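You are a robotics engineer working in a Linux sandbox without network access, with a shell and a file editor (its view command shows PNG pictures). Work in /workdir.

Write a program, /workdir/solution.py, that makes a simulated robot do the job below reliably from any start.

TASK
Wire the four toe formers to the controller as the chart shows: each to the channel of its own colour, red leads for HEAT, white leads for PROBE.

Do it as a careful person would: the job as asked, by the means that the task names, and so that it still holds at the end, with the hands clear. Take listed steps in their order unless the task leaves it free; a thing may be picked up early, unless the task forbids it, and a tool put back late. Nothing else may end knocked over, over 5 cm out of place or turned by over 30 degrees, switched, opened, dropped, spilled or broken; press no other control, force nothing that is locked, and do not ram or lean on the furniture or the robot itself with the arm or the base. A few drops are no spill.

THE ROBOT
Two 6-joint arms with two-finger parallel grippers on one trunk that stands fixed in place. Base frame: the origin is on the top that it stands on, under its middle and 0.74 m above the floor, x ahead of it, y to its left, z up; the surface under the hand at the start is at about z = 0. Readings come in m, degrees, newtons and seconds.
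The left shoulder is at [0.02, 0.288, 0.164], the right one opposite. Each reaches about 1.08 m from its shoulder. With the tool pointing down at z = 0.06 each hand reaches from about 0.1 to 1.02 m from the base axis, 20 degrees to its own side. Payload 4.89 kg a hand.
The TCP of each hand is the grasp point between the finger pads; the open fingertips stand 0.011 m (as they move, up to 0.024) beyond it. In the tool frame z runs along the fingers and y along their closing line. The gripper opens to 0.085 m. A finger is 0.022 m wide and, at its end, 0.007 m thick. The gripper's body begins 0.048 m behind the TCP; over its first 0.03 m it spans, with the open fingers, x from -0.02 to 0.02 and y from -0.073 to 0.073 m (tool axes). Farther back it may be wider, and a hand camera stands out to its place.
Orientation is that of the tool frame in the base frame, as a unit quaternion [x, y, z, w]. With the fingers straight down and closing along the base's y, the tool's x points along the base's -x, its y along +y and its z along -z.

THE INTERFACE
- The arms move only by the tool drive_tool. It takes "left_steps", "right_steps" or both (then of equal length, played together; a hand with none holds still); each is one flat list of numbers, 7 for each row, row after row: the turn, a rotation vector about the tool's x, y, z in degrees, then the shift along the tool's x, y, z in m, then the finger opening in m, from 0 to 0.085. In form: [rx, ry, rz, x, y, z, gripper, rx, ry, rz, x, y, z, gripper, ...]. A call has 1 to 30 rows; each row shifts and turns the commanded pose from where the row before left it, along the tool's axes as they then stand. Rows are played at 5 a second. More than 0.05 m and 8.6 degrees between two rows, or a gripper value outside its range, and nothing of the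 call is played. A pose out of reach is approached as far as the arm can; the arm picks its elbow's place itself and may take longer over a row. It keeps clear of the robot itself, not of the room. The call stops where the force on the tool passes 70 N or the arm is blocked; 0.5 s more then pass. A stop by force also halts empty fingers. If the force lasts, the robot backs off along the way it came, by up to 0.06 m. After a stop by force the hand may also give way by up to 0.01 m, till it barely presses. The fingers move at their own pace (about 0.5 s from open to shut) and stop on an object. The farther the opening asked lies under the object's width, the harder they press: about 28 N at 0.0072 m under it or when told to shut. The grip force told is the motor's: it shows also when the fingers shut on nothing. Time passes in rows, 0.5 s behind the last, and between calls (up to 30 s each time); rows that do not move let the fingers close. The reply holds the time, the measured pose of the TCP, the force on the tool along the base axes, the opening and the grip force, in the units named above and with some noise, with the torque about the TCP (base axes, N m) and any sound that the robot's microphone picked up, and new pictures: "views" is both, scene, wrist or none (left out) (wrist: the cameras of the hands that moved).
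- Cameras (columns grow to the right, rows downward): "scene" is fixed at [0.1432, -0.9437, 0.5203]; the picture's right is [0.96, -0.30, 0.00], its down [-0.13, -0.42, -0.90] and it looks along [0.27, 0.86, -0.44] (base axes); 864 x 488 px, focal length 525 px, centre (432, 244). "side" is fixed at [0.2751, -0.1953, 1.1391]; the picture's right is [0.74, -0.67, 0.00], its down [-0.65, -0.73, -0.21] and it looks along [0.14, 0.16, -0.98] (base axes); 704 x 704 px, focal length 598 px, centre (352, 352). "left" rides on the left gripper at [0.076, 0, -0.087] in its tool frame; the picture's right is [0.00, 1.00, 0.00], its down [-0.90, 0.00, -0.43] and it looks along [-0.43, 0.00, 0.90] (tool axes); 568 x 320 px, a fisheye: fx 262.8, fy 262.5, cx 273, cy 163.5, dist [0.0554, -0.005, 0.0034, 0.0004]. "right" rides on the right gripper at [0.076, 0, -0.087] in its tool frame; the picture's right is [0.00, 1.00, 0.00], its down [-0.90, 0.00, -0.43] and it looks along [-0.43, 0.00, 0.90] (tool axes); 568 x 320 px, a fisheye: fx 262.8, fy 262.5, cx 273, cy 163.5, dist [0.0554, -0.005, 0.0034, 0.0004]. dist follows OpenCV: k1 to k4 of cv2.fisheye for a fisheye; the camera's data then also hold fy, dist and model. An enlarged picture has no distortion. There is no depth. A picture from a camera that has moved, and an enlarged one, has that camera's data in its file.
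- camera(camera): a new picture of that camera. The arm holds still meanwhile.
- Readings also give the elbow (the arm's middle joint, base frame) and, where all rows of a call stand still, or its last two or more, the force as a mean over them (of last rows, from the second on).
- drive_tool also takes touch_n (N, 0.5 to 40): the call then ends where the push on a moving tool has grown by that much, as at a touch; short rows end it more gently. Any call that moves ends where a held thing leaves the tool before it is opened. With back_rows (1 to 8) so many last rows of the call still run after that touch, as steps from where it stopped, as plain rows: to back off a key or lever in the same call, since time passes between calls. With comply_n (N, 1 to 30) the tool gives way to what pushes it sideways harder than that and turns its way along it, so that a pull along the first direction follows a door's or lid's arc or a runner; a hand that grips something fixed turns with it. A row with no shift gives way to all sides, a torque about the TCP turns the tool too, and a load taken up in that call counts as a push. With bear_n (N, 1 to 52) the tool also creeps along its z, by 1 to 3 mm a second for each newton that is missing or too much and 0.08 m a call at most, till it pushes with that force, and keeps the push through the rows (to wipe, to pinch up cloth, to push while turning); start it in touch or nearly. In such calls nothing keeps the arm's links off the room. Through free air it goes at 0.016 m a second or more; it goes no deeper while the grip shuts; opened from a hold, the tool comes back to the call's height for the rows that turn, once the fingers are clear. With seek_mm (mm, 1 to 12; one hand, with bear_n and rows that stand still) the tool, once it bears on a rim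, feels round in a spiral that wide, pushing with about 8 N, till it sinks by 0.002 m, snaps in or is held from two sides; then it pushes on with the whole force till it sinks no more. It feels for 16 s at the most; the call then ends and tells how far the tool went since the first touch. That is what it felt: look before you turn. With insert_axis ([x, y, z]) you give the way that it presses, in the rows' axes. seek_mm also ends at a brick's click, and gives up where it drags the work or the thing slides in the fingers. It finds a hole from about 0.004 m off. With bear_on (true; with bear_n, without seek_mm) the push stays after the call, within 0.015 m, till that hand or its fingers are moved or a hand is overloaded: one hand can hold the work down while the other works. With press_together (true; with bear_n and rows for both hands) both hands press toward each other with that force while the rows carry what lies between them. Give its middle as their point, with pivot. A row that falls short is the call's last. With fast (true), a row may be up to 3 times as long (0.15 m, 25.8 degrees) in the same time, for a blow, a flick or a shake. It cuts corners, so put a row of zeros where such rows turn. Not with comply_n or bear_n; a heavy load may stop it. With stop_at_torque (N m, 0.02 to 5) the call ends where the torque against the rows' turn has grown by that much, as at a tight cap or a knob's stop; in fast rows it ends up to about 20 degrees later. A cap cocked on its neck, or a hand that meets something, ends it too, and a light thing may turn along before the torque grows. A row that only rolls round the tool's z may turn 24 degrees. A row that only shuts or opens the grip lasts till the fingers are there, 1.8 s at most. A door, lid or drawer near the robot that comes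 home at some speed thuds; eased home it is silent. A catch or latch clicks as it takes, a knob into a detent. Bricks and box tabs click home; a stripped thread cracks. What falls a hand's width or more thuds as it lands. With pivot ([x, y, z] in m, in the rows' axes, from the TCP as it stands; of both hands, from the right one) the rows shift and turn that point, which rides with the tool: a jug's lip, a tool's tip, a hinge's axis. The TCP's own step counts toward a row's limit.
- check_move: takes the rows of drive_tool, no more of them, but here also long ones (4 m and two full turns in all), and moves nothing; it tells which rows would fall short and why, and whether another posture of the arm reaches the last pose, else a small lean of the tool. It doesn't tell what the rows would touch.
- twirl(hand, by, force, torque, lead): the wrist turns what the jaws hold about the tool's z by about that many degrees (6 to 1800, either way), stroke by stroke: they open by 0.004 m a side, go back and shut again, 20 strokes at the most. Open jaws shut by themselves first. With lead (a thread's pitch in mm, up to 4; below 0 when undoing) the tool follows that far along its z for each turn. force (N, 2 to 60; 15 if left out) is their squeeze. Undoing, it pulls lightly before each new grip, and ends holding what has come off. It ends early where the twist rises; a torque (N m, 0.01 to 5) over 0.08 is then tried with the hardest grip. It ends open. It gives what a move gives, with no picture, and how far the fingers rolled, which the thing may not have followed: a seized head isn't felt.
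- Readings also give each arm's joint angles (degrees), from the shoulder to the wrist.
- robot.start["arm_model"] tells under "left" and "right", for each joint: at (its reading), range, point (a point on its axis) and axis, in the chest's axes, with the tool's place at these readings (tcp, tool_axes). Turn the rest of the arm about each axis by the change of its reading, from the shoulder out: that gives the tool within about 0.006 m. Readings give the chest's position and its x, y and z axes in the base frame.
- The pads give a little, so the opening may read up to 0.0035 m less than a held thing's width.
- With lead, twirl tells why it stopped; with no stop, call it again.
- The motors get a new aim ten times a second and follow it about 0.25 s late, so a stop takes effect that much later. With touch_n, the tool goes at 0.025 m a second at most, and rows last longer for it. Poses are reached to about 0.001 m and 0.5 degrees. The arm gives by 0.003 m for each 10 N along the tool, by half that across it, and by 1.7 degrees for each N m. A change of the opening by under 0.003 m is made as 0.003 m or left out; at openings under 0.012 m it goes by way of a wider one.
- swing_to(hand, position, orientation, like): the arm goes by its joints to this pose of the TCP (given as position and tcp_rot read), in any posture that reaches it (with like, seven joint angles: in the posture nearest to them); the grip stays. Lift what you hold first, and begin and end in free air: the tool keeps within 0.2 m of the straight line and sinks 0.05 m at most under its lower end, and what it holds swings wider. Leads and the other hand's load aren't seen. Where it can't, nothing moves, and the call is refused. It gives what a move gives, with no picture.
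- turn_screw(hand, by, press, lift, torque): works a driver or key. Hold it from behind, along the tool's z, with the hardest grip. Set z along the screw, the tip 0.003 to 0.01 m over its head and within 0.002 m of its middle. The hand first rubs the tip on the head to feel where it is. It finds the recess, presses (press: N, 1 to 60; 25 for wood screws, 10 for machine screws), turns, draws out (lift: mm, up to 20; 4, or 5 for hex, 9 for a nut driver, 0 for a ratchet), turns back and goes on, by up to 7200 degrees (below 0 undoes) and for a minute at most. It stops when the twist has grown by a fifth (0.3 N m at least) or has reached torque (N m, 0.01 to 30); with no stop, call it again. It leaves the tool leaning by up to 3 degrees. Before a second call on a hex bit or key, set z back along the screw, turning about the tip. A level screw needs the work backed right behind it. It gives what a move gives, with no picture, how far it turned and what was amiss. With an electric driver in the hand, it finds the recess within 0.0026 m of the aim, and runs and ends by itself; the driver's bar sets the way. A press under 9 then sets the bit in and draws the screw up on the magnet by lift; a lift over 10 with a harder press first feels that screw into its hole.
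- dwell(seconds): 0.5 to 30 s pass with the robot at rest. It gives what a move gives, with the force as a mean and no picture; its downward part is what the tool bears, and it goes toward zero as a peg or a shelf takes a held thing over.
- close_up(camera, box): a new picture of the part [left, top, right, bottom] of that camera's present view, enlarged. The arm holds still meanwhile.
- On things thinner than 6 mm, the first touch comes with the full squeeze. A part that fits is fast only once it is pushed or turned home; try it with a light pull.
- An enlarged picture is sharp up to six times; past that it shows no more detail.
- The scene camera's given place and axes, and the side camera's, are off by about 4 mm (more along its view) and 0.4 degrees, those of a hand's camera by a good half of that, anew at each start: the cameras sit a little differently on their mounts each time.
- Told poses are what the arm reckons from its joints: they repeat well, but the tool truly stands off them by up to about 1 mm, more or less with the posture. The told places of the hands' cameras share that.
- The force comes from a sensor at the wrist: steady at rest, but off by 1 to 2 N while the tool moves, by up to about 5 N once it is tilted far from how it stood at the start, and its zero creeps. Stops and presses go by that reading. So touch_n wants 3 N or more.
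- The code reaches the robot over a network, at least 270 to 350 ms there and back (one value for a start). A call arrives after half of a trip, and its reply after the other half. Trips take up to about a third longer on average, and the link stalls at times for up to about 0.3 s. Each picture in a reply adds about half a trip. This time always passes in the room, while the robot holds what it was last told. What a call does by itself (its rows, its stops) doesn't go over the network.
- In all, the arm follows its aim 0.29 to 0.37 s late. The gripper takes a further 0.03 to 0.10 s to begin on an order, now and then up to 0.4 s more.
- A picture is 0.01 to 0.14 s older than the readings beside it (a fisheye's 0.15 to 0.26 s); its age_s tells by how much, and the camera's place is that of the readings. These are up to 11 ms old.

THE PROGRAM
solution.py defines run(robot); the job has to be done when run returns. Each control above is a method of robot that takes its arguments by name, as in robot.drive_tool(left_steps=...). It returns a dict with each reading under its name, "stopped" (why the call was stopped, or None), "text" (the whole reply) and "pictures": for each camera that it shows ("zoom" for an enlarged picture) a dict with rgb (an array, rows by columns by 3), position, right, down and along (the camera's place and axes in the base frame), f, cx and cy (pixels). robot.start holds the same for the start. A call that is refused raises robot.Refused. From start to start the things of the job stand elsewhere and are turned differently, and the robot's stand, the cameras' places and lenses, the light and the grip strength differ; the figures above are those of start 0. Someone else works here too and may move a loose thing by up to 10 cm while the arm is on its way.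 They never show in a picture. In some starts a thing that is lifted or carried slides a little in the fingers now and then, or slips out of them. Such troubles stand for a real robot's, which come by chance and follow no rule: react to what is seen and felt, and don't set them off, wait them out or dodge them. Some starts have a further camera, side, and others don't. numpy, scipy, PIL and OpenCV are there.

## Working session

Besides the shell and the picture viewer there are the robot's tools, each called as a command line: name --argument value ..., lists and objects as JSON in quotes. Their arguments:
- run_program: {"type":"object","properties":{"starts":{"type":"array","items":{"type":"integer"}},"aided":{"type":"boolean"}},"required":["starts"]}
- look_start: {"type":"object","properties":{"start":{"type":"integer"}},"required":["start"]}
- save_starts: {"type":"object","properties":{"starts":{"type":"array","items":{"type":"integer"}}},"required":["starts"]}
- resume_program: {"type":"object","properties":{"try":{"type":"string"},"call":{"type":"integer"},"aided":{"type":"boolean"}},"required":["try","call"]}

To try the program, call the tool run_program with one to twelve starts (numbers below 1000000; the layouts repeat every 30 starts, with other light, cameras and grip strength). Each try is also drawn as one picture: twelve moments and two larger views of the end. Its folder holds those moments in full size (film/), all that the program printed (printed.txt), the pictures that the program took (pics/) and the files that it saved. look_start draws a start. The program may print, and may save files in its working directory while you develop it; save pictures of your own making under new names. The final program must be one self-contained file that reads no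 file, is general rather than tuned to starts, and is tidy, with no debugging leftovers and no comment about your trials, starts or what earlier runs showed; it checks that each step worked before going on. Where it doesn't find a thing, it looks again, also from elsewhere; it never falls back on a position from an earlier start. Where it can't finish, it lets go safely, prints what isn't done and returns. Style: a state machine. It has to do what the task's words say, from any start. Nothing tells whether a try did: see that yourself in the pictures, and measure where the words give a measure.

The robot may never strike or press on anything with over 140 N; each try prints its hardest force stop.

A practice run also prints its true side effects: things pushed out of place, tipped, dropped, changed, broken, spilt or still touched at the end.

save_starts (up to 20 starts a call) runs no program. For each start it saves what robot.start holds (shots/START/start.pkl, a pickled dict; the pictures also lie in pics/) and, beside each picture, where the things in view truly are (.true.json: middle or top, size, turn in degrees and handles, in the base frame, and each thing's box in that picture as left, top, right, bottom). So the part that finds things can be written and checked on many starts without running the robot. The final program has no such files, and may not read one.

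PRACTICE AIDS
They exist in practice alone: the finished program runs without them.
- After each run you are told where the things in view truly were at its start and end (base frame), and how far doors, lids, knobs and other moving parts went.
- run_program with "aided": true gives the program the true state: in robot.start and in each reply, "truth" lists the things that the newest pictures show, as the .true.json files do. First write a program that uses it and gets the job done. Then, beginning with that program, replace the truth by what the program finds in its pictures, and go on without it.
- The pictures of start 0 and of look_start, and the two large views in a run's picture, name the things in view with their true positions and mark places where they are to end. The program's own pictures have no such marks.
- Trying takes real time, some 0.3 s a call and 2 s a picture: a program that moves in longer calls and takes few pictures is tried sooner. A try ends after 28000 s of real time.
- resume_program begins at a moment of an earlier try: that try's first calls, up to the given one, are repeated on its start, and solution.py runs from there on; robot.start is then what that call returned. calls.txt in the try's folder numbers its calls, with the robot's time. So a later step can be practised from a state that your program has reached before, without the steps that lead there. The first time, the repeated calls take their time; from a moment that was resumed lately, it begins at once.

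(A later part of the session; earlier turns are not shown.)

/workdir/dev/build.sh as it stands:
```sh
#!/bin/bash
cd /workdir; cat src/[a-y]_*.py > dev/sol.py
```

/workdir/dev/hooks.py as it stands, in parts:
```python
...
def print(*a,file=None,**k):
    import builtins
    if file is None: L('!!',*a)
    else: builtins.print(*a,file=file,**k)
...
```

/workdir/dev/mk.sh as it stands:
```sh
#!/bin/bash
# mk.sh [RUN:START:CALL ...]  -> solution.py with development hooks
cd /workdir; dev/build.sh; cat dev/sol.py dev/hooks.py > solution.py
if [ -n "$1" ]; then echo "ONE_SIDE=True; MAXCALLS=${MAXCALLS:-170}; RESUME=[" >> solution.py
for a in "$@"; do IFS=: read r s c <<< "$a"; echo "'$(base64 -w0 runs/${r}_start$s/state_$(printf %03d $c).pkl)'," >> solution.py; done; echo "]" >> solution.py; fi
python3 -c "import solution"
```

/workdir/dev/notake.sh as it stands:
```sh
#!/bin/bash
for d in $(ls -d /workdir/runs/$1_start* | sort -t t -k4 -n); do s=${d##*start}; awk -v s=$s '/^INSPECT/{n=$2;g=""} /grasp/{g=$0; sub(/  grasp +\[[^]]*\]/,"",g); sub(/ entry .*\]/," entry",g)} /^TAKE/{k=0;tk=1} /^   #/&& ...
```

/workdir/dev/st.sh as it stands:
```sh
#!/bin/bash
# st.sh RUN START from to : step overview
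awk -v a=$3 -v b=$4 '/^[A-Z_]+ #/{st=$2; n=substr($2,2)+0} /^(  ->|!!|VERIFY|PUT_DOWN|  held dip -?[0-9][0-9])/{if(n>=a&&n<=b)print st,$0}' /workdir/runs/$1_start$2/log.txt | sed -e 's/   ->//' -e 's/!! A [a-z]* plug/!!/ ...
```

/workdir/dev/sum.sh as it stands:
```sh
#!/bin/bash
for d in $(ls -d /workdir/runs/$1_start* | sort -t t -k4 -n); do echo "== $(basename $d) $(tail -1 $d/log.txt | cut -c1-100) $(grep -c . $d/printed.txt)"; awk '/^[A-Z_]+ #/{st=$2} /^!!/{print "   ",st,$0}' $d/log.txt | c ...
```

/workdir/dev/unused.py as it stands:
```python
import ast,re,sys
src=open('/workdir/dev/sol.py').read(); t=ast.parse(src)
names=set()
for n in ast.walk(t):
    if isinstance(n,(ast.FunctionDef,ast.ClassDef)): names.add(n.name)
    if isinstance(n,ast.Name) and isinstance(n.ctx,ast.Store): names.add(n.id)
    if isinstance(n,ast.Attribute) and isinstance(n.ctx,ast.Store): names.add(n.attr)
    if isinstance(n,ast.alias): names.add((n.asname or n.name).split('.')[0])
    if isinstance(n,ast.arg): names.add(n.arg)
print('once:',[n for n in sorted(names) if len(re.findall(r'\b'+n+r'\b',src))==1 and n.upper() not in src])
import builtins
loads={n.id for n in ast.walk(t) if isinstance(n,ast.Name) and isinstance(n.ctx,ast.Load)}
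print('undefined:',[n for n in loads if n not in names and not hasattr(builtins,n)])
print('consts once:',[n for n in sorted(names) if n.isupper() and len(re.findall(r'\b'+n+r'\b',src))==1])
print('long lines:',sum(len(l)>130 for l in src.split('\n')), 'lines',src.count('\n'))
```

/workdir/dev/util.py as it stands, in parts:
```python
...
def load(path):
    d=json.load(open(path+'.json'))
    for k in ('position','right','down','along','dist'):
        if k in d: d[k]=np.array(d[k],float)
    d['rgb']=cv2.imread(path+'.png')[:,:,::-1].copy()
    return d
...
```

```bash
cd /workdir; head -5 runs/033_start33/calls.txt | cut -c1-200; grep -n "force" runs/028_start33/log.txt | grep -v "changed by" | cut -c1-200; dev/st.sh 028 33 200 420
```

```text
1 3.0 s drive_tool
2 3.4 s close_up
3 5.9 s drive_tool
4 9.7 s drive_tool
5 12.3 s drive_tool
374:   #295 l n2  tip[398.1 111.7  19. ] F[0.2 2.8 0.4] w1.9 the force on the tool passed its limit at 192 N (the readings are from
#205 green PROBE 1st (-209,80) -32 0.83 curl 81 mate (-217,339) d0.2 T0
#224 green PROBE 2nd (112,171) -71 0.95 curl -102 mate (289,5) d1.1 T0
#241 yellow HEAT 1st (406,91) 0 0.83 curl 180 mate (358,91) d0.4 T0
#260 yellow HEAT 2nd (40,173) -74 0.92 curl -103 mate (214,5) d1.0 T0
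#267 !! CHAOS slip low
#267 !! slipped out of the fingers.
#275 yellow HEAT 2nd (92,88) -34 0.86 curl -144 mate (214,5) d1.8 T0
#278 !! could not be taken.
#289 yellow HEAT 2nd (107,68) -26 0.90 curl -149 mate (214,5) d5.4 T1
#292 !! could not be taken.
#301 yellow HEAT 2nd (70,46) -34 0.92 curl -144 mate (214,5) d2.2 T0
#304 !! could not be taken.
#315 yellow HEAT 2nd (66,45) -37 0.94 curl -139 mate (214,5) d5.0 T1
#317 yellow HEAT 2nd (65,45) -37 0.94 curl -139 mate (214,5) d7.8 T2
#317 !! is hemmed in.
#326 PUT_DOWN #326 t730
#335 yellow HEAT 2nd (7,113) -65 0.93 curl -107 mate (214,5) d1.0 T0
#352 yellow PROBE 1st (-98,36) -41 0.87 curl 7 single d1.6 T0
#354 yellow PROBE 1st (-79,24) -10 0.72 curl -26 single d1.9 T0
#356 yellow PROBE 1st (-96,38) -42 0.87 curl 7 single d7.1 T2
#356 !! is hemmed in.
#365 PUT_DOWN #365 t811
#374 yellow PROBE 1st (117,147) 47 0.91 curl 211 mate (126,168) d2.1 T0
#376 yellow PROBE 1st (126,168) 79 0.99 curl -212 mate (118,149) d2.7 T0
#378 yellow PROBE 1st (118,149) 46 0.91 curl 211 mate (127,169) d7.1 T2
#378 !! is hemmed in.
#387 PUT_DOWN #387 t857
#396 aside white (258,103) 41 0.96 curl 25 single d1.7 T0
#398 aside white (267,122) 72 0.96 curl -1 single d3.3 T0
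#400 aside white (258,104) 40 0.96 curl 25 single d7.0 T2
#400 !! is hemmed in.
#419 yellow PROBE 1st (-216,45) -4 0.69 curl 167 mate (-232,48) d0.6 T0
```

```bash
cd /workdir; ls runs/033_start33 runs/029_start33; tail -5 runs/029_start33/log.txt; cat dev/lg.sh; cat dev/sh.py
```

```text
runs/029_start33:
calls.txt
film
film.png
pics
printed.txt
solution.py

runs/033_start33:
b_290.png
b_292.png
b_310.png
b_327.png
c_290.png
c_310.png
c_327.png
calls.txt
film
film.png
log.txt
pics
printed.txt
solution.py
state_286.pkl
state_306.pkl
state_323.pkl
#!/bin/bash
# lg.sh RUN START from to
awk -v a=$3 -v b=$4 '{ if (match($0,/#[0-9]+/)) n=substr($0,RSTART+1,RLENGTH-1)+0; if (n>=a && n<=b) print }' /workdir/runs/$1_start$2/log.txt | sed -E 's/row [0-9]+ \((left|right) hand\): //; s/it sank and bears again.*the comm//; s/the (left|right) tool went since the first touch://' | cut -c1-170
"""sh.py [-c cols] [-s size] RUN:START:item ...   item = z<call> (zoom at/after call), b<call>, c<call>, f (film)"""
import sys, glob, re, os; sys.path.insert(0,'/workdir/dev')
import cv2, numpy as np
a=sys.argv[1:]; cols=4; size=420
while a[0].startswith('-'):
    if a[0]=='-c': cols=int(a[1])
    if a[0]=='-s': size=int(a[1])
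    a=a[2:]
ims=[]
for spec in a:
    run,st,items=spec.split(':'); d=f'/workdir/runs/{run}_start{st}'
    calls=[int(re.match(r'\s*(\d+)',l).group(1)) for l in open(d+'/calls.txt') if 'close_up' in l]
    zs=sorted(glob.glob(d+'/pics/*_zoom.png'),key=lambda f:int(os.path.basename(f).split('_')[0])); calls=calls[len(calls)-len(zs):]
    for it in items.split(','):
        n=int(it[1:])
        if it[0]=='z': k=next(i for i,c in enumerate(calls) if c>=n); f=zs[k]; it='z%d'%calls[k]
        else: f=min(glob.glob(d+f'/{it[0]}_*.png'),key=lambda f:abs(int(re.findall(r'_(\d+)v?\.png',f)[0])-n))
        im=cv2.imread(f)
        if it[0]=='b': im=im[40:510,20:780]
        s=size/im.shape[0]; im=cv2.resize(im,None,fx=s,fy=s,interpolation=cv2.INTER_AREA if s<1 else cv2.INTER_LINEAR)
        cv2.putText(im,f'{st}:{it}',(4,size-8),0,0.55,(0,255,255),1); ims.append(im[:size])
rows=[np.hstack(ims[i:i+cols]) for i in range(0,len(ims),cols)]; W=max(r.shape[1] for r in rows)
if os.path.exists('/workdir/v/a.png'): os.remove('/workdir/v/a.png')
cv2.imwrite('/workdir/v/a.png',np.vstack([np.pad(r,((0,0),(0,W-r.shape[1]),(0,0))) for r in rows]))tail: cannot open 'runs/029_start33/log.txt' for reading: No such file or directory
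```

```bash
cd /workdir; dev/mk.sh; echo "CHAOS=1.0; MAXCALLS=1000" >> solution.py; python3 -c "import solution"
```

```text
(no output)
```

run_program --starts '[34,35,36,37,38,39,40,41,43,45]'

```text
start 34: the program ran to its end; ended at 1277 s after 549 calls; force stops 0; side effects: none; picture: runs/034_start34/film.png
truly, at the start (base frame, m): red heater lead middle [0.42, 0.439, 0.003]; red heater plug middle [0.526, 0.433, 0.007], turned -107.0 degrees; red heater plug middle [0.512, 0.387, 0.007], turned -107.0 degrees; white probe lead middle [0.244, -0.268, 0.003]; white probe plug middle [0.341, -0.213, 0.007], turned -73.0 degrees; white probe plug middle [0.348, -0.26, 0.008], turned -69.0 degrees; red heater lead middle [0.291, 0.197, 0.003]; red heater plug middle [0.4, 0.205, 0.007], turned -107.0 degrees; red heater plug middle [0.386, 0.159, 0.007], turned -107.0 degrees; white probe lead middle [0.297, -0.014, 0.003]; white probe plug middle [0.404, 0.006, 0.007], turned -92.0 degrees; white probe plug middle [0.402, -0.042, 0.007], turned -92.0 degrees; red heater lead middle [0.295, -0.328, 0.004]; red heater plug middle [0.396, -0.359, 0.007], turned -120.0 degrees; red heater plug middle [0.373, -0.401, 0.007], turned -123.0 degrees; white probe lead middle [0.221, 0.252, 0.003]
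truly, at the end (base frame, m): red heater lead middle [0.355, 0.183, 0.017]; red heater plug middle [0.456, 0.23, 0.034], turned -90.0 degrees; red heater plug middle [0.456, 0.128, 0.034], turned -90.0 degrees; white probe lead middle [0.385, -0.158, 0.015]; white probe plug middle [0.458, -0.026, 0.034], turned -90.0 degrees; white probe plug middle [0.458, -0.29, 0.034], turned -90.0 degrees; red heater lead middle [0.39, 0.195, 0.018]; red heater plug middle [0.456, 0.066, 0.034], turned 90.0 degrees; red heater plug middle [0.456, 0.33, 0.034], turned -90.0 degrees; white probe lead middle [0.356, -0.139, 0.024]; white probe plug middle [0.458, -0.19, 0.034], turned 90.0 degrees; white probe plug middle [0.458, -0.088, 0.034], turned -24.0 degrees; red heater lead middle [0.356, -0.11, 0.015]; red heater plug middle [0.456, -0.058, 0.034], turned -90.0 degrees; red heater plug middle [0.456, -0.16, 0.034], turned -91.0 degrees; white probe lead middle [0.385, 0.168, 0.015]

start 35: the program ran to its end; ended at 1214 s after 525 calls; force stops 0; side effects: none; picture: runs/034_start35/film.png
truly, at the start (base frame, m): red heater lead middle [0.307, 0.307, 0.003]; red heater plug middle [0.394, 0.37, 0.007], turned -71.0 degrees; red heater plug middle [0.412, 0.324, 0.007], turned -65.0 degrees; white probe lead middle [0.255, -0.262, 0.003]; white probe plug middle [0.363, -0.247, 0.007], turned -95.0 degrees; white probe plug middle [0.359, -0.295, 0.007], turned -95.0 degrees; red heater lead middle [0.295, 0.149, 0.003]; red heater plug middle [0.4, 0.134, 0.007], turned -112.0 degrees; red heater plug middle [0.383, 0.089, 0.007], turned -112.0 degrees; white probe lead middle [0.312, -0.147, 0.003]; white probe plug middle [0.381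, -0.064, 0.007], turned -55.0 degrees; white probe plug middle [0.41, -0.102, 0.007], turned -53.0 degrees; red heater lead middle [0.381, -0.486, 0.003]; red heater plug middle [0.458, -0.413, 0.007], turned -60.0 degrees; red heater plug middle [0.482, -0.455, 0.007], turned -60.0 degrees; white probe lead middle [0.291, 0.286, 0.006]
truly, at the end (base frame, m): red heater lead middle [0.355, 0.129, 0.018]; red heater plug middle [0.455, 0.18, 0.035], turned -90.0 degrees; red heater plug middle [0.455, 0.078, 0.035], turned -90.0 degrees; white probe lead middle [0.386, -0.209, 0.018]; white probe plug middle [0.458, -0.076, 0.034], turned -90.0 degrees; white probe plug middle [0.458, -0.34, 0.034], turned -103.0 degrees; red heater lead middle [0.383, 0.149, 0.017]; red heater plug middle [0.455, 0.28, 0.035], turned -89.0 degrees; red heater plug middle [0.456, 0.016, 0.034], turned -90.0 degrees; white probe lead middle [0.357, -0.196, 0.02]; white probe plug middle [0.458, -0.24, 0.034], turned 91.0 degrees; white probe plug middle [0.458, -0.138, 0.034], turned 91.0 degrees; red heater lead middle [0.384, -0.177, 0.016]; red heater plug middle [0.456, -0.046, 0.034], turned -91.0 degrees; red heater plug middle [0.456, -0.309, 0.034], turned -91.0 degrees; white probe lead middle [0.356, 0.107, 0.022]

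start 36: the program ran to its end; ended at 1652 s after 706 calls; force stops 0; side effects: none; picture: runs/034_start36/film.png
truly, at the start (base frame, m): red heater lead middle [0.311, 0.308, 0.003]; red heater plug middle [0.417, 0.293, 0.007], turned -111.0 degrees; red heater plug middle [0.399, 0.248, 0.007], turned -112.0 degrees; white probe lead middle [0.218, -0.281, 0.003]; white probe plug middle [0.322, -0.308, 0.007], turned -118.0 degrees; white probe plug middle [0.3, -0.351, 0.007], turned -118.0 degrees; red heater lead middle [0.225, 0.009, 0.003]; red heater plug middle [0.312, 0.07, 0.007], turned -68.0 degrees; red heater plug middle [0.33, 0.025, 0.007], turned -68.0 degrees; white probe lead middle [0.286, -0.13, 0.003]; white probe plug middle [0.39, -0.101, 0.007], turned -88.0 degrees; white probe plug middle [0.392, -0.149, 0.007], turned -88.0 degrees; red heater lead middle [0.362, -0.423, 0.003]; red heater plug middle [0.465, -0.45, 0.007], turned -118.0 degrees; red heater plug middle [0.442, -0.493, 0.007], turned -118.0 degrees; white probe lead middle [0.309, 0.14, 0.003]
truly, at the end (base frame, m): red heater lead middle [0.383, 0.097, 0.017]; red heater plug middle [0.456, 0.23, 0.034], turned -90.0 degrees; red heater plug middle [0.456, -0.034, 0.034], turned -90.0 degrees; white probe lead middle [0.392, -0.255, 0.019]; white probe plug middle [0.458, -0.39, 0.034], turned -90.0 degrees; white probe plug middle [0.458, -0.126, 0.034], turned -59.0 degrees; red heater lead middle [0.355, 0.08, 0.016]; red heater plug middle [0.456, 0.13, 0.034], turned -91.0 degrees; red heater plug middle [0.455, 0.029, 0.034], turned -92.0 degrees; white probe lead middle [0.355, -0.243, 0.017]; white probe plug middle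 [0.458, -0.188, 0.034], turned -89.0 degrees; white probe plug middle [0.458, -0.29, 0.034], turned -89.0 degrees; red heater lead middle [0.444, -0.218, 0.029]; red heater plug middle [0.456, -0.26, 0.034], turned -90.0 degrees; red heater plug middle [0.456, -0.158, 0.034], turned -29.0 degrees; white probe lead middle [0.396, 0.069, 0.02]

start 37: the program ran to its end; ended at 1529 s after 676 calls; force stops 0; side effects: none; picture: runs/034_start37/film.png
truly, at the start (base frame, m): red heater lead middle [0.399, 0.319, 0.003]; red heater plug middle [0.499, 0.354, 0.007], turned -84.0 degrees; red heater plug middle [0.504, 0.307, 0.007], turned -84.0 degrees; white probe lead middle [0.291, -0.275, 0.003]; white probe plug middle [0.396, -0.304, 0.007], turned -118.0 degrees; white probe plug middle [0.373, -0.346, 0.007], turned -118.0 degrees; red heater lead middle [0.28, 0.09, 0.004]; red heater plug middle [0.383, 0.1, 0.008], turned -101.0 degrees; red heater plug middle [0.382, 0.051, 0.007], turned -100.0 degrees; white probe lead middle [0.247, -0.088, 0.003]; white probe plug middle [0.355, -0.102, 0.007], turned -110.0 degrees; white probe plug middle [0.338, -0.147, 0.007], turned -110.0 degrees; red heater lead middle [0.322, -0.428, 0.003]; red heater plug middle [0.424, -0.398, 0.007], turned -87.0 degrees; red heater plug middle [0.427, -0.446, 0.007], turned -87.0 degrees; white probe lead middle [0.313, 0.161, 0.004]
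truly, at the end (base frame, m): red heater lead middle [0.383, 0.1, 0.015]; red heater plug middle [0.456, 0.23, 0.034], turned -90.0 degrees; red heater plug middle [0.456, -0.033, 0.034], turned -92.0 degrees; white probe lead middle [0.357, -0.243, 0.022]; white probe plug middle [0.458, -0.29, 0.034], turned 91.0 degrees; white probe plug middle [0.458, -0.188, 0.034], turned 90.0 degrees; red heater lead middle [0.36, 0.097, 0.029]; red heater plug middle [0.456, 0.13, 0.034], turned 113.0 degrees; red heater plug middle [0.456, 0.028, 0.034], turned -153.0 degrees; white probe lead middle [0.385, -0.258, 0.017]; white probe plug middle [0.458, -0.126, 0.034], turned -90.0 degrees; white probe plug middle [0.458, -0.39, 0.034], turned -90.0 degrees; red heater lead middle [0.355, -0.211, 0.024]; red heater plug middle [0.456, -0.26, 0.034], turned 90.0 degrees; red heater plug middle [0.456, -0.158, 0.034], turned 90.0 degrees; white probe lead middle [0.387, 0.07, 0.022]

start 38: the program ran to its end; ended at 1315 s after 573 calls; force stops 0; side effects: none; picture: runs/034_start38/film.png
truly, at the start (base frame, m): red heater lead middle [0.318, 0.375, 0.003]; red heater plug middle [0.415, 0.421, 0.007], turned -78.0 degrees; red heater plug middle [0.425, 0.374, 0.007], turned -78.0 degrees; white probe lead middle [0.235, -0.213, 0.003]; white probe plug middle [0.343, -0.217, 0.007], turned -105.0 degrees; white probe plug middle [0.33, -0.263, 0.007], turned -105.0 degrees; red heater lead middle [0.254, 0.18, 0.003]; red heater plug middle [0.359, 0.198, 0.007], turned -93.0 degrees; red heater plug middle [0.356, 0.15, 0.007], turned -93.0 degrees; white probe lead middle [0.25, -0.048, 0.003]; white probe plug middle [0.355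, -0.022, 0.007], turned -89.0 degrees; white probe plug middle [0.356, -0.07, 0.007], turned -89.0 degrees; red heater lead middle [0.308, -0.388, 0.003]; red heater plug middle [0.381, -0.311, 0.007], turned -57.0 degrees; red heater plug middle [0.408, -0.351, 0.007], turned -57.0 degrees; white probe lead middle [0.206, 0.25, 0.003]
truly, at the end (base frame, m): red heater lead middle [0.384, 0.198, 0.016]; red heater plug middle [0.456, 0.33, 0.034], turned -90.0 degrees; red heater plug middle [0.456, 0.066, 0.034], turned -90.0 degrees; white probe lead middle [0.384, -0.158, 0.017]; white probe plug middle [0.458, -0.026, 0.034], turned -90.0 degrees; white probe plug middle [0.458, -0.29, 0.034], turned -90.0 degrees; red heater lead middle [0.356, 0.182, 0.023]; red heater plug middle [0.456, 0.128, 0.034], turned 90.0 degrees; red heater plug middle [0.456, 0.23, 0.034], turned 90.0 degrees; white probe lead middle [0.356, -0.142, 0.016]; white probe plug middle [0.458, -0.088, 0.034], turned -90.0 degrees; white probe plug middle [0.458, -0.19, 0.034], turned -90.0 degrees; red heater lead middle [0.384, -0.127, 0.016]; red heater plug middle [0.456, 0.004, 0.034], turned -91.0 degrees; red heater plug middle [0.456, -0.259, 0.034], turned -92.0 degrees; white probe lead middle [0.364, 0.139, 0.023]

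start 39: the program ran to its end; ended at 1060 s after 493 calls; force stops 0; side effects: none; picture: runs/034_start39/film.png
truly, at the start (base frame, m): red heater lead middle [0.239, 0.256, 0.003]; red heater plug middle [0.35, 0.275, 0.007], turned -84.0 degrees; red heater plug middle [0.333, 0.235, 0.007], turned -87.0 degrees; white probe lead middle [0.285, -0.313, 0.003]; white probe plug middle [0.392, -0.291, 0.007], turned -92.0 degrees; white probe plug middle [0.39, -0.339, 0.007], turned -92.0 degrees; red heater lead middle [0.269, 0.068, 0.003]; red heater plug middle [0.373, 0.082, 0.007], turned -93.0 degrees; red heater plug middle [0.372, 0.042, 0.007], turned -94.0 degrees; white probe lead middle [0.317, -0.138, 0.003]; white probe plug middle [0.421, -0.108, 0.007], turned -87.0 degrees; white probe plug middle [0.423, -0.156, 0.007], turned -87.0 degrees; red heater lead middle [0.382, -0.521, 0.003]; red heater plug middle [0.465, -0.454, 0.007], turned -64.0 degrees; red heater plug middle [0.486, -0.497, 0.007], turned -64.0 degrees; white probe lead middle [0.291, 0.173, 0.003]
truly, at the end (base frame, m): red heater lead middle [0.355, 0.081, 0.016]; red heater plug middle [0.456, 0.13, 0.034], turned -90.0 degrees; red heater plug middle [0.456, 0.028, 0.034], turned -90.0 degrees; white probe lead middle [0.384, -0.258, 0.017]; white probe plug middle [0.458, -0.126, 0.034], turned -90.0 degrees; white probe plug middle [0.458, -0.39, 0.034], turned -90.0 degrees; red heater lead middle [0.384, 0.1, 0.016]; red heater plug middle [0.456, 0.23, 0.034], turned -90.0 degrees; red heater plug middle [0.456, -0.034, 0.034], turned -91.0 degrees; white probe lead middle [0.356, -0.241, 0.016]; white probe plug middle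 [0.458, -0.188, 0.034], turned -90.0 degrees; white probe plug middle [0.458, -0.29, 0.034], turned -90.0 degrees; red heater lead middle [0.384, -0.227, 0.016]; red heater plug middle [0.456, -0.096, 0.034], turned -90.0 degrees; red heater plug middle [0.456, -0.359, 0.034], turned -92.0 degrees; white probe lead middle [0.356, 0.05, 0.015]

start 40: the program ran to its end; ended at 1320 s after 600 calls; force stops 0; side effects: none; picture: runs/034_start40/film.png
truly, at the start (base frame, m): red heater lead middle [0.359, 0.348, 0.003]; red heater plug middle [0.465, 0.356, 0.007], turned -99.0 degrees; red heater plug middle [0.458, 0.308, 0.007], turned -99.0 degrees; white probe lead middle [0.202, -0.301, 0.003]; white probe plug middle [0.309, -0.28, 0.007], turned -92.0 degrees; white probe plug middle [0.307, -0.328, 0.007], turned -92.0 degrees; red heater lead middle [0.245, 0.106, 0.003]; red heater plug middle [0.351, 0.109, 0.007], turned -102.0 degrees; red heater plug middle [0.342, 0.062, 0.007], turned -102.0 degrees; white probe lead middle [0.311, -0.166, 0.004]; white probe plug middle [0.404, -0.116, 0.007], turned -76.0 degrees; white probe plug middle [0.422, -0.161, 0.007], turned -81.0 degrees; red heater lead middle [0.237, -0.397, 0.003]; red heater plug middle [0.342, -0.416, 0.007], turned -113.0 degrees; red heater plug middle [0.323, -0.46, 0.007], turned -113.0 degrees; white probe lead middle [0.274, 0.217, 0.003]
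truly, at the end (base frame, m): red heater lead middle [0.356, 0.081, 0.015]; red heater plug middle [0.456, 0.13, 0.034], turned -91.0 degrees; red heater plug middle [0.456, 0.028, 0.034], turned -91.0 degrees; white probe lead middle [0.39, -0.256, 0.018]; white probe plug middle [0.458, -0.39, 0.034], turned -90.0 degrees; white probe plug middle [0.458, -0.126, 0.034], turned 76.0 degrees; red heater lead middle [0.384, 0.099, 0.016]; red heater plug middle [0.456, 0.23, 0.034], turned -90.0 degrees; red heater plug middle [0.456, -0.034, 0.034], turned -90.0 degrees; white probe lead middle [0.363, -0.24, 0.015]; white probe plug middle [0.458, -0.29, 0.034], turned -90.0 degrees; white probe plug middle [0.458, -0.188, 0.034], turned -89.0 degrees; red heater lead middle [0.355, -0.212, 0.019]; red heater plug middle [0.456, -0.158, 0.034], turned -90.0 degrees; red heater plug middle [0.456, -0.26, 0.034], turned -90.0 degrees; white probe lead middle [0.385, 0.069, 0.016]

start 41: the program ran to its end; ended at 1390 s after 612 calls; force stops 0; side effects: none; picture: runs/034_start41/film.png
truly, at the start (base frame, m): red heater lead middle [0.17, 0.281, 0.003]; red heater plug middle [0.276, 0.271, 0.007], turned -109.0 degrees; red heater plug middle [0.261, 0.225, 0.007], turned -109.0 degrees; white probe lead middle [0.241, -0.291, 0.003]; white probe plug middle [0.349, -0.298, 0.007], turned -106.0 degrees; white probe plug middle [0.336, -0.344, 0.007], turned -106.0 degrees; red heater lead middle [0.311, 0.058, 0.003]; red heater plug middle [0.416, 0.079, 0.007], turned -92.0 degrees; red heater plug middle [0.414, 0.031, 0.007], turned -92.0 degrees; white probe lead middle [0.262, -0.145, 0.003]; white probe plug middle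 [0.367, -0.121, 0.007], turned -90.0 degrees; white probe plug middle [0.367, -0.169, 0.007], turned -90.0 degrees; red heater lead middle [0.313, -0.455, 0.003]; red heater plug middle [0.419, -0.445, 0.007], turned -98.0 degrees; red heater plug middle [0.413, -0.492, 0.007], turned -98.0 degrees; white probe lead middle [0.277, 0.138, 0.003]
truly, at the end (base frame, m): red heater lead middle [0.356, 0.083, 0.014]; red heater plug middle [0.456, 0.13, 0.034], turned -91.0 degrees; red heater plug middle [0.456, 0.028, 0.034], turned -91.0 degrees; white probe lead middle [0.385, -0.258, 0.016]; white probe plug middle [0.458, -0.126, 0.034], turned -90.0 degrees; white probe plug middle [0.458, -0.39, 0.034], turned -90.0 degrees; red heater lead middle [0.384, 0.099, 0.016]; red heater plug middle [0.456, 0.23, 0.034], turned -90.0 degrees; red heater plug middle [0.456, -0.034, 0.034], turned -90.0 degrees; white probe lead middle [0.357, -0.245, 0.016]; white probe plug middle [0.458, -0.188, 0.034], turned -90.0 degrees; white probe plug middle [0.458, -0.29, 0.034], turned -90.0 degrees; red heater lead middle [0.384, -0.228, 0.016]; red heater plug middle [0.456, -0.096, 0.034], turned -90.0 degrees; red heater plug middle [0.456, -0.36, 0.034], turned -91.0 degrees; white probe lead middle [0.385, 0.068, 0.016]

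start 43: the program ran to its end; ended at 1235 s after 558 calls; force stops 0; side effects: none; picture: runs/034_start43/film.png
truly, at the start (base frame, m): red heater lead middle [0.258, 0.242, 0.003]; red heater plug middle [0.345, 0.303, 0.007], turned -68.0 degrees; red heater plug middle [0.363, 0.259, 0.007], turned -68.0 degrees; white probe lead middle [0.251, -0.294, 0.004]; white probe plug middle [0.359, -0.296, 0.007], turned -103.0 degrees; white probe plug middle [0.349, -0.343, 0.007], turned -108.0 degrees; red heater lead middle [0.278, 0.084, 0.004]; red heater plug middle [0.386, 0.088, 0.007], turned -97.0 degrees; red heater plug middle [0.375, 0.045, 0.007], turned -99.0 degrees; white probe lead middle [0.293, -0.141, 0.003]; white probe plug middle [0.398, -0.115, 0.007], turned -89.0 degrees; white probe plug middle [0.399, -0.163, 0.007], turned -89.0 degrees; red heater lead middle [0.374, -0.48, 0.003]; red heater plug middle [0.474, -0.443, 0.007], turned -83.0 degrees; red heater plug middle [0.48, -0.491, 0.007], turned -83.0 degrees; white probe lead middle [0.254, 0.119, 0.004]
truly, at the end (base frame, m): red heater lead middle [0.363, 0.072, 0.022]; red heater plug middle [0.456, 0.028, 0.034], turned -94.0 degrees; red heater plug middle [0.456, 0.13, 0.034], turned -91.0 degrees; white probe lead middle [0.384, -0.258, 0.018]; white probe plug middle [0.458, -0.126, 0.034], turned -90.0 degrees; white probe plug middle [0.458, -0.39, 0.034], turned -90.0 degrees; red heater lead middle [0.384, 0.099, 0.016]; red heater plug middle [0.456, 0.23, 0.034], turned -90.0 degrees; red heater plug middle [0.456, -0.034, 0.034], turned -90.0 degrees; white probe lead middle [0.356, -0.242, 0.016]; white probe plug middle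 [0.458, -0.188, 0.034], turned -90.0 degrees; white probe plug middle [0.458, -0.29, 0.034], turned -90.0 degrees; red heater lead middle [0.384, -0.227, 0.016]; red heater plug middle [0.456, -0.096, 0.034], turned -90.0 degrees; red heater plug middle [0.456, -0.359, 0.034], turned -91.0 degrees; white probe lead middle [0.387, 0.069, 0.015]

start 45: the program ran to its end; ended at 1234 s after 537 calls; force stops 0; side effects: none; picture: runs/034_start45/film.png
truly, at the start (base frame, m): red heater lead middle [0.434, 0.371, 0.003]; red heater plug middle [0.54, 0.358, 0.007], turned -110.0 degrees; red heater plug middle [0.523, 0.313, 0.007], turned -110.0 degrees; white probe lead middle [0.206, -0.3, 0.003]; white probe plug middle [0.314, -0.29, 0.007], turned -98.0 degrees; white probe plug middle [0.308, -0.338, 0.007], turned -98.0 degrees; red heater lead middle [0.222, 0.056, 0.003]; red heater plug middle [0.325, 0.082, 0.007], turned -89.0 degrees; red heater plug middle [0.326, 0.034, 0.007], turned -89.0 degrees; white probe lead middle [0.236, -0.102, 0.004]; white probe plug middle [0.351, -0.098, 0.007], turned -97.0 degrees; white probe plug middle [0.33, -0.13, 0.007], turned -90.0 degrees; red heater lead middle [0.298, -0.409, 0.003]; red heater plug middle [0.397, -0.448, 0.007], turned -125.0 degrees; red heater plug middle [0.369, -0.488, 0.007], turned -125.0 degrees; white probe lead middle [0.312, 0.079, 0.004]
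truly, at the end (base frame, m): red heater lead middle [0.356, 0.083, 0.016]; red heater plug middle [0.456, 0.13, 0.034], turned -91.0 degrees; red heater plug middle [0.456, 0.028, 0.034], turned -91.0 degrees; white probe lead middle [0.385, -0.258, 0.016]; white probe plug middle [0.458, -0.126, 0.034], turned -90.0 degrees; white probe plug middle [0.458, -0.39, 0.034], turned -90.0 degrees; red heater lead middle [0.384, 0.099, 0.016]; red heater plug middle [0.456, 0.23, 0.034], turned -90.0 degrees; red heater plug middle [0.456, -0.034, 0.034], turned -91.0 degrees; white probe lead middle [0.358, -0.228, 0.023]; white probe plug middle [0.458, -0.29, 0.034], turned -89.0 degrees; white probe plug middle [0.458, -0.188, 0.034], turned 91.0 degrees; red heater lead middle [0.383, -0.227, 0.016]; red heater plug middle [0.456, -0.096, 0.034], turned -90.0 degrees; red heater plug middle [0.456, -0.359, 0.034], turned -92.0 degrees; white probe lead middle [0.384, 0.069, 0.018]
```

```bash
cd /workdir; dev/sum.sh 034 0; for s in 34 35 36 37 38 39 40 41 43 45; do echo "== $s: chaos $(grep -c CHAOS runs/034_start$s/log.txt)  $(grep '^!!' runs/034_start$s/log.txt | grep -v CHAOS | sed -E 's/A (red|white) plug //; s/ of .*//' | sort | uniq -c | tr '\n' ';' | sed -E 's/ +/ /g; s/!! //g')"; done; dev/notake.sh 034
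```

```text
== 034_start34 END filled 16 t1276 cpu 46 0
== 034_start35 END filled 16 t1214 cpu 44 0
== 034_start36 END filled 16 t1652 cpu 62 0
== 034_start37 END filled 16 t1529 cpu 65 0
== 034_start38 END filled 16 t1314 cpu 47 0
== 034_start39 END filled 16 t1060 cpu 42 0
== 034_start40 END filled 16 t1320 cpu 50 0
== 034_start41 END filled 16 t1390 cpu 49 0
== 034_start43 END filled 16 t1234 cpu 44 0
== 034_start45 END filled 16 t1234 cpu 44 0
== 34: chaos 9   5 is hemmed in, so its cable is taken.; 1 slipped out;
== 35: chaos 8   4 is hemmed in, so its cable is taken.; 1 slipped out;
== 36: chaos 8   2 could not be taken.; 1 did not snap into its socket; 4 is hemmed in, so its cable is taken.; 3 slipped out;
== 37: chaos 13   2 could not be taken.; 7 is hemmed in, so its cable is taken.; 5 slipped out;
== 38: chaos 8   1 could not be taken.; 1 is hemmed in, so its cable is taken.; 3 slipped out;
== 39: chaos 7   3 is hemmed in, so its cable is taken.;
== 40: chaos 9   1 could not be taken.; 4 is hemmed in, so its cable is taken.; 5 slipped out;
== 41: chaos 10   1 did not snap into its socket; 6 is hemmed in, so its cable is taken.; 2 slipped out;
== 43: chaos 6   1 could not be taken.; 3 is hemmed in, so its cable is taken.; 4 slipped out;
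== 45: chaos 5   1 is hemmed in, so its cable is taken.; 2 slipped out;
36#142 -141 along -7 0.022 -25.0 z6.8 FLIP 0.97 | 22.9] F[-0.2 -0.1 -0.5] w21.6 | 7. ] F[ 0.7 -0.7 2.6] w21.6 
36#153 -141 along -4 0.022 12.0 z8.0 entry 0.96 | 11.5] F[ 0.1 -0.1 0. ] w21.9 | 11.4] F[ 0. -0.4 0. ] w0.0 
37#559 37 along -4 0.022 12.0 z8.0 among entry 0.93 | 14.9] F[0.3 0. 1.2] w21.6 T | 15.4] F[ 0.6 -1. -0.1] w21.9 
37#573 23 along -4 0.022 12.0 z8.0 among entry 1.00 | 16.2] F[ 0.8 -0.3 1.5] w21.9 T | 17.7] F[ 0.7 -0.3 0.4] w21.9 
38#297 -11 along -4 0.022 12.0 z8.0 among entry 0.93 | 14.8] F[ 0.6 -0.3 3.1] w22.1 T | 15.8] F[0.8 0.4 1.1] w22.1 
40#455 28 along -4 0.022 12.0 z8.0 among entry 1.00 | 7.1] F[ 0.3 0.2 -0.4] w16.0 | 7.2] F[ 0.4 0.2 -0.6] w0.0 
43#305 8 along -4 0.022 12.0 z8.0 among entry 0.99 | 13.1] F[ 0. -0.6 1.7] w22.0 T | 13.3] F[-0.2 -0.4 0.6] w22.0 
```

View /workdir/runs/034_start36/film.png

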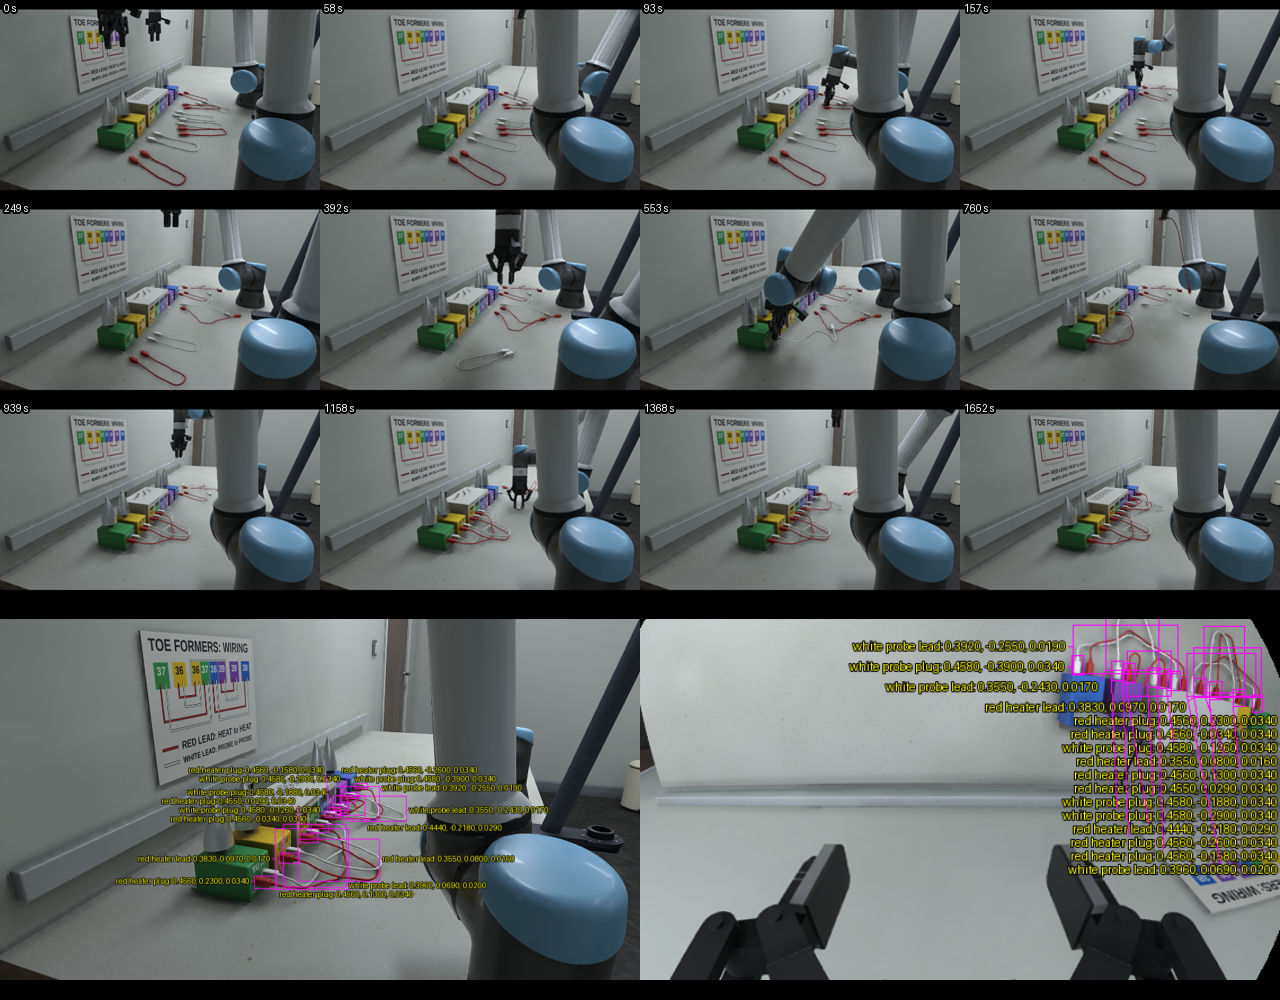

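```bash
cd /workdir; for d in runs/0*_start*; do [ -f $d/log.txt ] || continue; n=$(grep -c "slipped" $d/log.txt); c=$(grep -c "CHAOS slip" $d/log.txt); [ $n -gt $c ] && echo "$d slips $n chaos $c"; done; echo; grep -h "held dip" runs/024_start*/log.txt runs/028_start*/log.txt runs/034_start*/log.txt | awk '{s=$5; if (s<0) s=-s; b=int(s); h[b]++} END{for(k in h) print k, h[k]}' | sort -n; echo; grep -l "leaves\|left the tool" runs/*/log.txt | head; python3 dev/unused.py; awk 'length>125{print FILENAME": "FNR": "length}' src/*.py
```

```text
runs/010_start17 slips 1 chaos 0
runs/014_start12 slips 1 chaos 0
runs/017_start7 slips 1 chaos 0

0 268
1 168
2 58
3 14
4 6
5 3

runs/010_start17/log.txt
runs/014_start12/log.txt
once: []
undefined: []
consts once: []
long lines: 2 lines 1460
src/c_calib.py: 67: 126
src/e_bench.py: 70: 126
src/e_bench.py: 217: 128
src/e_bench.py: 248: 130
src/h_job.py: 329: 131
src/h_job.py: 360: 133
```

```bash
cd /workdir; python3 - <<'E'
import json,glob
f=sorted(glob.glob('shots/*/pics/*scene*.true.json'))[0]
d=json.load(open(f))
print(f, type(d))
items=d if isinstance(d,list) else d.get('things',d)
for t in items: print({k:v for k,v in t.items() if k!='box'} if isinstance(t,dict) else t)
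E
```

```text
shots/0/pics/000_scene.true.json <class 'dict'>
{'name': 'red heater lead', 'centre': [0.305, 0.253, 0.003], 'corners': [[0.237, 0.254, 0.002], [0.245, 0.217, 0.002], [0.39, 0.25, 0.007], [0.378, 0.297, 0.007]], 'top_z': 0.007}
{'name': 'red heater plug', 'centre': [0.399, 0.302, 0.007], 'size': [0.014, 0.014, 0.048], 'yaw': -75.0, 'tilt': 90, 'foot_top_z': [0.0, 0.014]}
{'name': 'red heater plug', 'centre': [0.411, 0.256, 0.007], 'size': [0.014, 0.014, 0.048], 'yaw': -75.0, 'tilt': 90, 'foot_top_z': [0.0, 0.014]}
{'name': 'white probe lead', 'centre': [0.215, -0.269, 0.003], 'corners': [[0.15, -0.264, 0.002], [0.281, -0.322, 0.007], [0.3, -0.277, 0.007], [0.162, -0.229, 0.002]], 'top_z': 0.007}
{'name': 'white probe plug', 'centre': [0.322, -0.286, 0.007], 'size': [0.014, 0.014, 0.052], 'yaw': -112.0, 'tilt': 90, 'foot_top_z': [0.0, 0.014]}
{'name': 'white probe plug', 'centre': [0.304, -0.331, 0.007], 'size': [0.014, 0.014, 0.052], 'yaw': -112.0, 'tilt': 90, 'foot_top_z': [0.0, 0.014]}
{'name': 'red heater lead', 'centre': [0.249, 0.1, 0.003], 'corners': [[0.181, 0.088, 0.002], [0.329, 0.068, 0.007], [0.333, 0.116, 0.007], [0.186, 0.124, 0.002]], 'top_z': 0.007}
{'name': 'red heater plug', 'centre': [0.355, 0.114, 0.007], 'size': [0.014, 0.014, 0.048], 'yaw': -95.0, 'tilt': 90, 'foot_top_z': [0.0, 0.014]}
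{'name': 'red heater plug', 'centre': [0.35, 0.066, 0.007], 'size': [0.014, 0.014, 0.048], 'yaw': -96.0, 'tilt': 90, 'foot_top_z': [0.0, 0.014]}
{'name': 'white probe lead', 'centre': [0.265, -0.15, 0.003], 'corners': [[0.199, -0.156, 0.002], [0.214, -0.19, 0.002], [0.35, -0.145, 0.007], [0.333, -0.099, 0.007]], 'top_z': 0.007}
{'name': 'white probe plug', 'centre': [0.356, -0.091, 0.007], 'size': [0.014, 0.014, 0.052], 'yaw': -70.0, 'tilt': 90, 'foot_top_z': [0.0, 0.014]}
{'name': 'white probe plug', 'centre': [0.372, -0.137, 0.007], 'size': [0.014, 0.014, 0.052], 'yaw': -70.0, 'tilt': 90, 'foot_top_z': [0.0, 0.014]}
{'name': 'red heater lead', 'centre': [0.299, -0.476, 0.003], 'corners': [[0.232, -0.478, 0.002], [0.246, -0.517, 0.002], [0.385, -0.475, 0.007], [0.37, -0.429, 0.007]], 'top_z': 0.007}
{'name': 'red heater plug', 'centre': [0.391, -0.423, 0.007], 'size': [0.014, 0.014, 0.048], 'yaw': -73.0, 'tilt': 90, 'foot_top_z': [0.0, 0.014]}
{'name': 'red heater plug', 'centre': [0.405, -0.468, 0.007], 'size': [0.014, 0.014, 0.048], 'yaw': -73.0, 'tilt': 90, 'foot_top_z': [0.0, 0.014]}
{'name': 'white probe lead', 'centre': [0.248, 0.175, 0.003], 'corners': [[0.183, 0.186, 0.002], [0.189, 0.149, 0.002], [0.332, 0.159, 0.007], [0.327, 0.207, 0.007]], 'top_z': 0.007}
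```

```bash
cd /workdir; cp -r src src_v4c; cat dev/ed.py; cat dev/build.sh; sed -n 67p src/c_calib.py; sed -n '70p;217p;248p' src/e_bench.py; sed -n '329p;360p' src/h_job.py; awk 'length>120{n++} END{print n}' src/*.py; awk 'length>120{print FILENAME": "FNR": "length}' src/*.py
```

```text
def sub(path, old, new, count=1):
    s=open(path).read(); assert s.count(old)>=1, (path, old[:60]); open(path,'w').write(s.replace(old,new,count))
def between(path, a, b, new):
    s=open(path).read(); i=s.index(a); j=s.index(b,i) if b else len(s); open(path,'w').write(s[:i]+new+s[j:])
H,G,C,D,B,A,J=['/workdir/src/'+n+'.py' for n in('a_head','b_geom','c_calib','d_panel','e_bench','f_arm','h_job')]; P='/workdir/src/g_plan.py'; K='/workdir/dev/hooks.py'
#!/bin/bash
cd /workdir; cat src/[a-y]_*.py > dev/sol.py
        inner, outer = (picture.project(centres[:, None] + plug.turn(pitch).apply(points + step)) for step in (steps, -steps))
        self.hidden = {kind: np.minimum(cv2.dilate(self.maps[other_kind(kind)], edge), 1 - self.maps[kind]) for kind in KINDS}
        flanks = [self.area(own, Plug(plug.kind, plug.at(0.0, side), plug.yaw), -0.03, 0.03, 0.004) for side in (-0.013, 0.013)]
        own, hidden = (self.value(maps[plug.kind], self.flatten(points + 0.005 * UP)).mean() for maps in (self.maps, self.hidden))
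                self.grasp = Grasp(pose, 0.016, self.entry_for(view, pose, obstacles) if overhung else None, flipped, CABLE_WIDTHS)
        top = Pose(arm.overhead(row.point(min(row.depth(here.tip), -0.16), row.across(here.tip), 0.0)), row.yaw, max(here.tilt, 0.0))
27
src/a_head.py: 55: 122
src/c_calib.py: 41: 122
src/c_calib.py: 46: 121
src/c_calib.py: 48: 122
src/c_calib.py: 67: 126
src/c_calib.py: 68: 121
src/e_bench.py: 70: 126
src/e_bench.py: 121: 125
src/e_bench.py: 136: 121
src/e_bench.py: 212: 125
src/e_bench.py: 217: 128
src/e_bench.py: 248: 130
src/f_arm.py: 122: 122
src/f_arm.py: 204: 121
src/h_job.py: 113: 124
src/h_job.py: 185: 121
src/h_job.py: 206: 121
src/h_job.py: 213: 123
src/h_job.py: 217: 125
src/h_job.py: 221: 123
src/h_job.py: 271: 125
src/h_job.py: 296: 125
src/h_job.py: 318: 121
src/h_job.py: 329: 131
src/h_job.py: 360: 133
src/h_job.py: 419: 124
src/h_job.py: 462: 124
```

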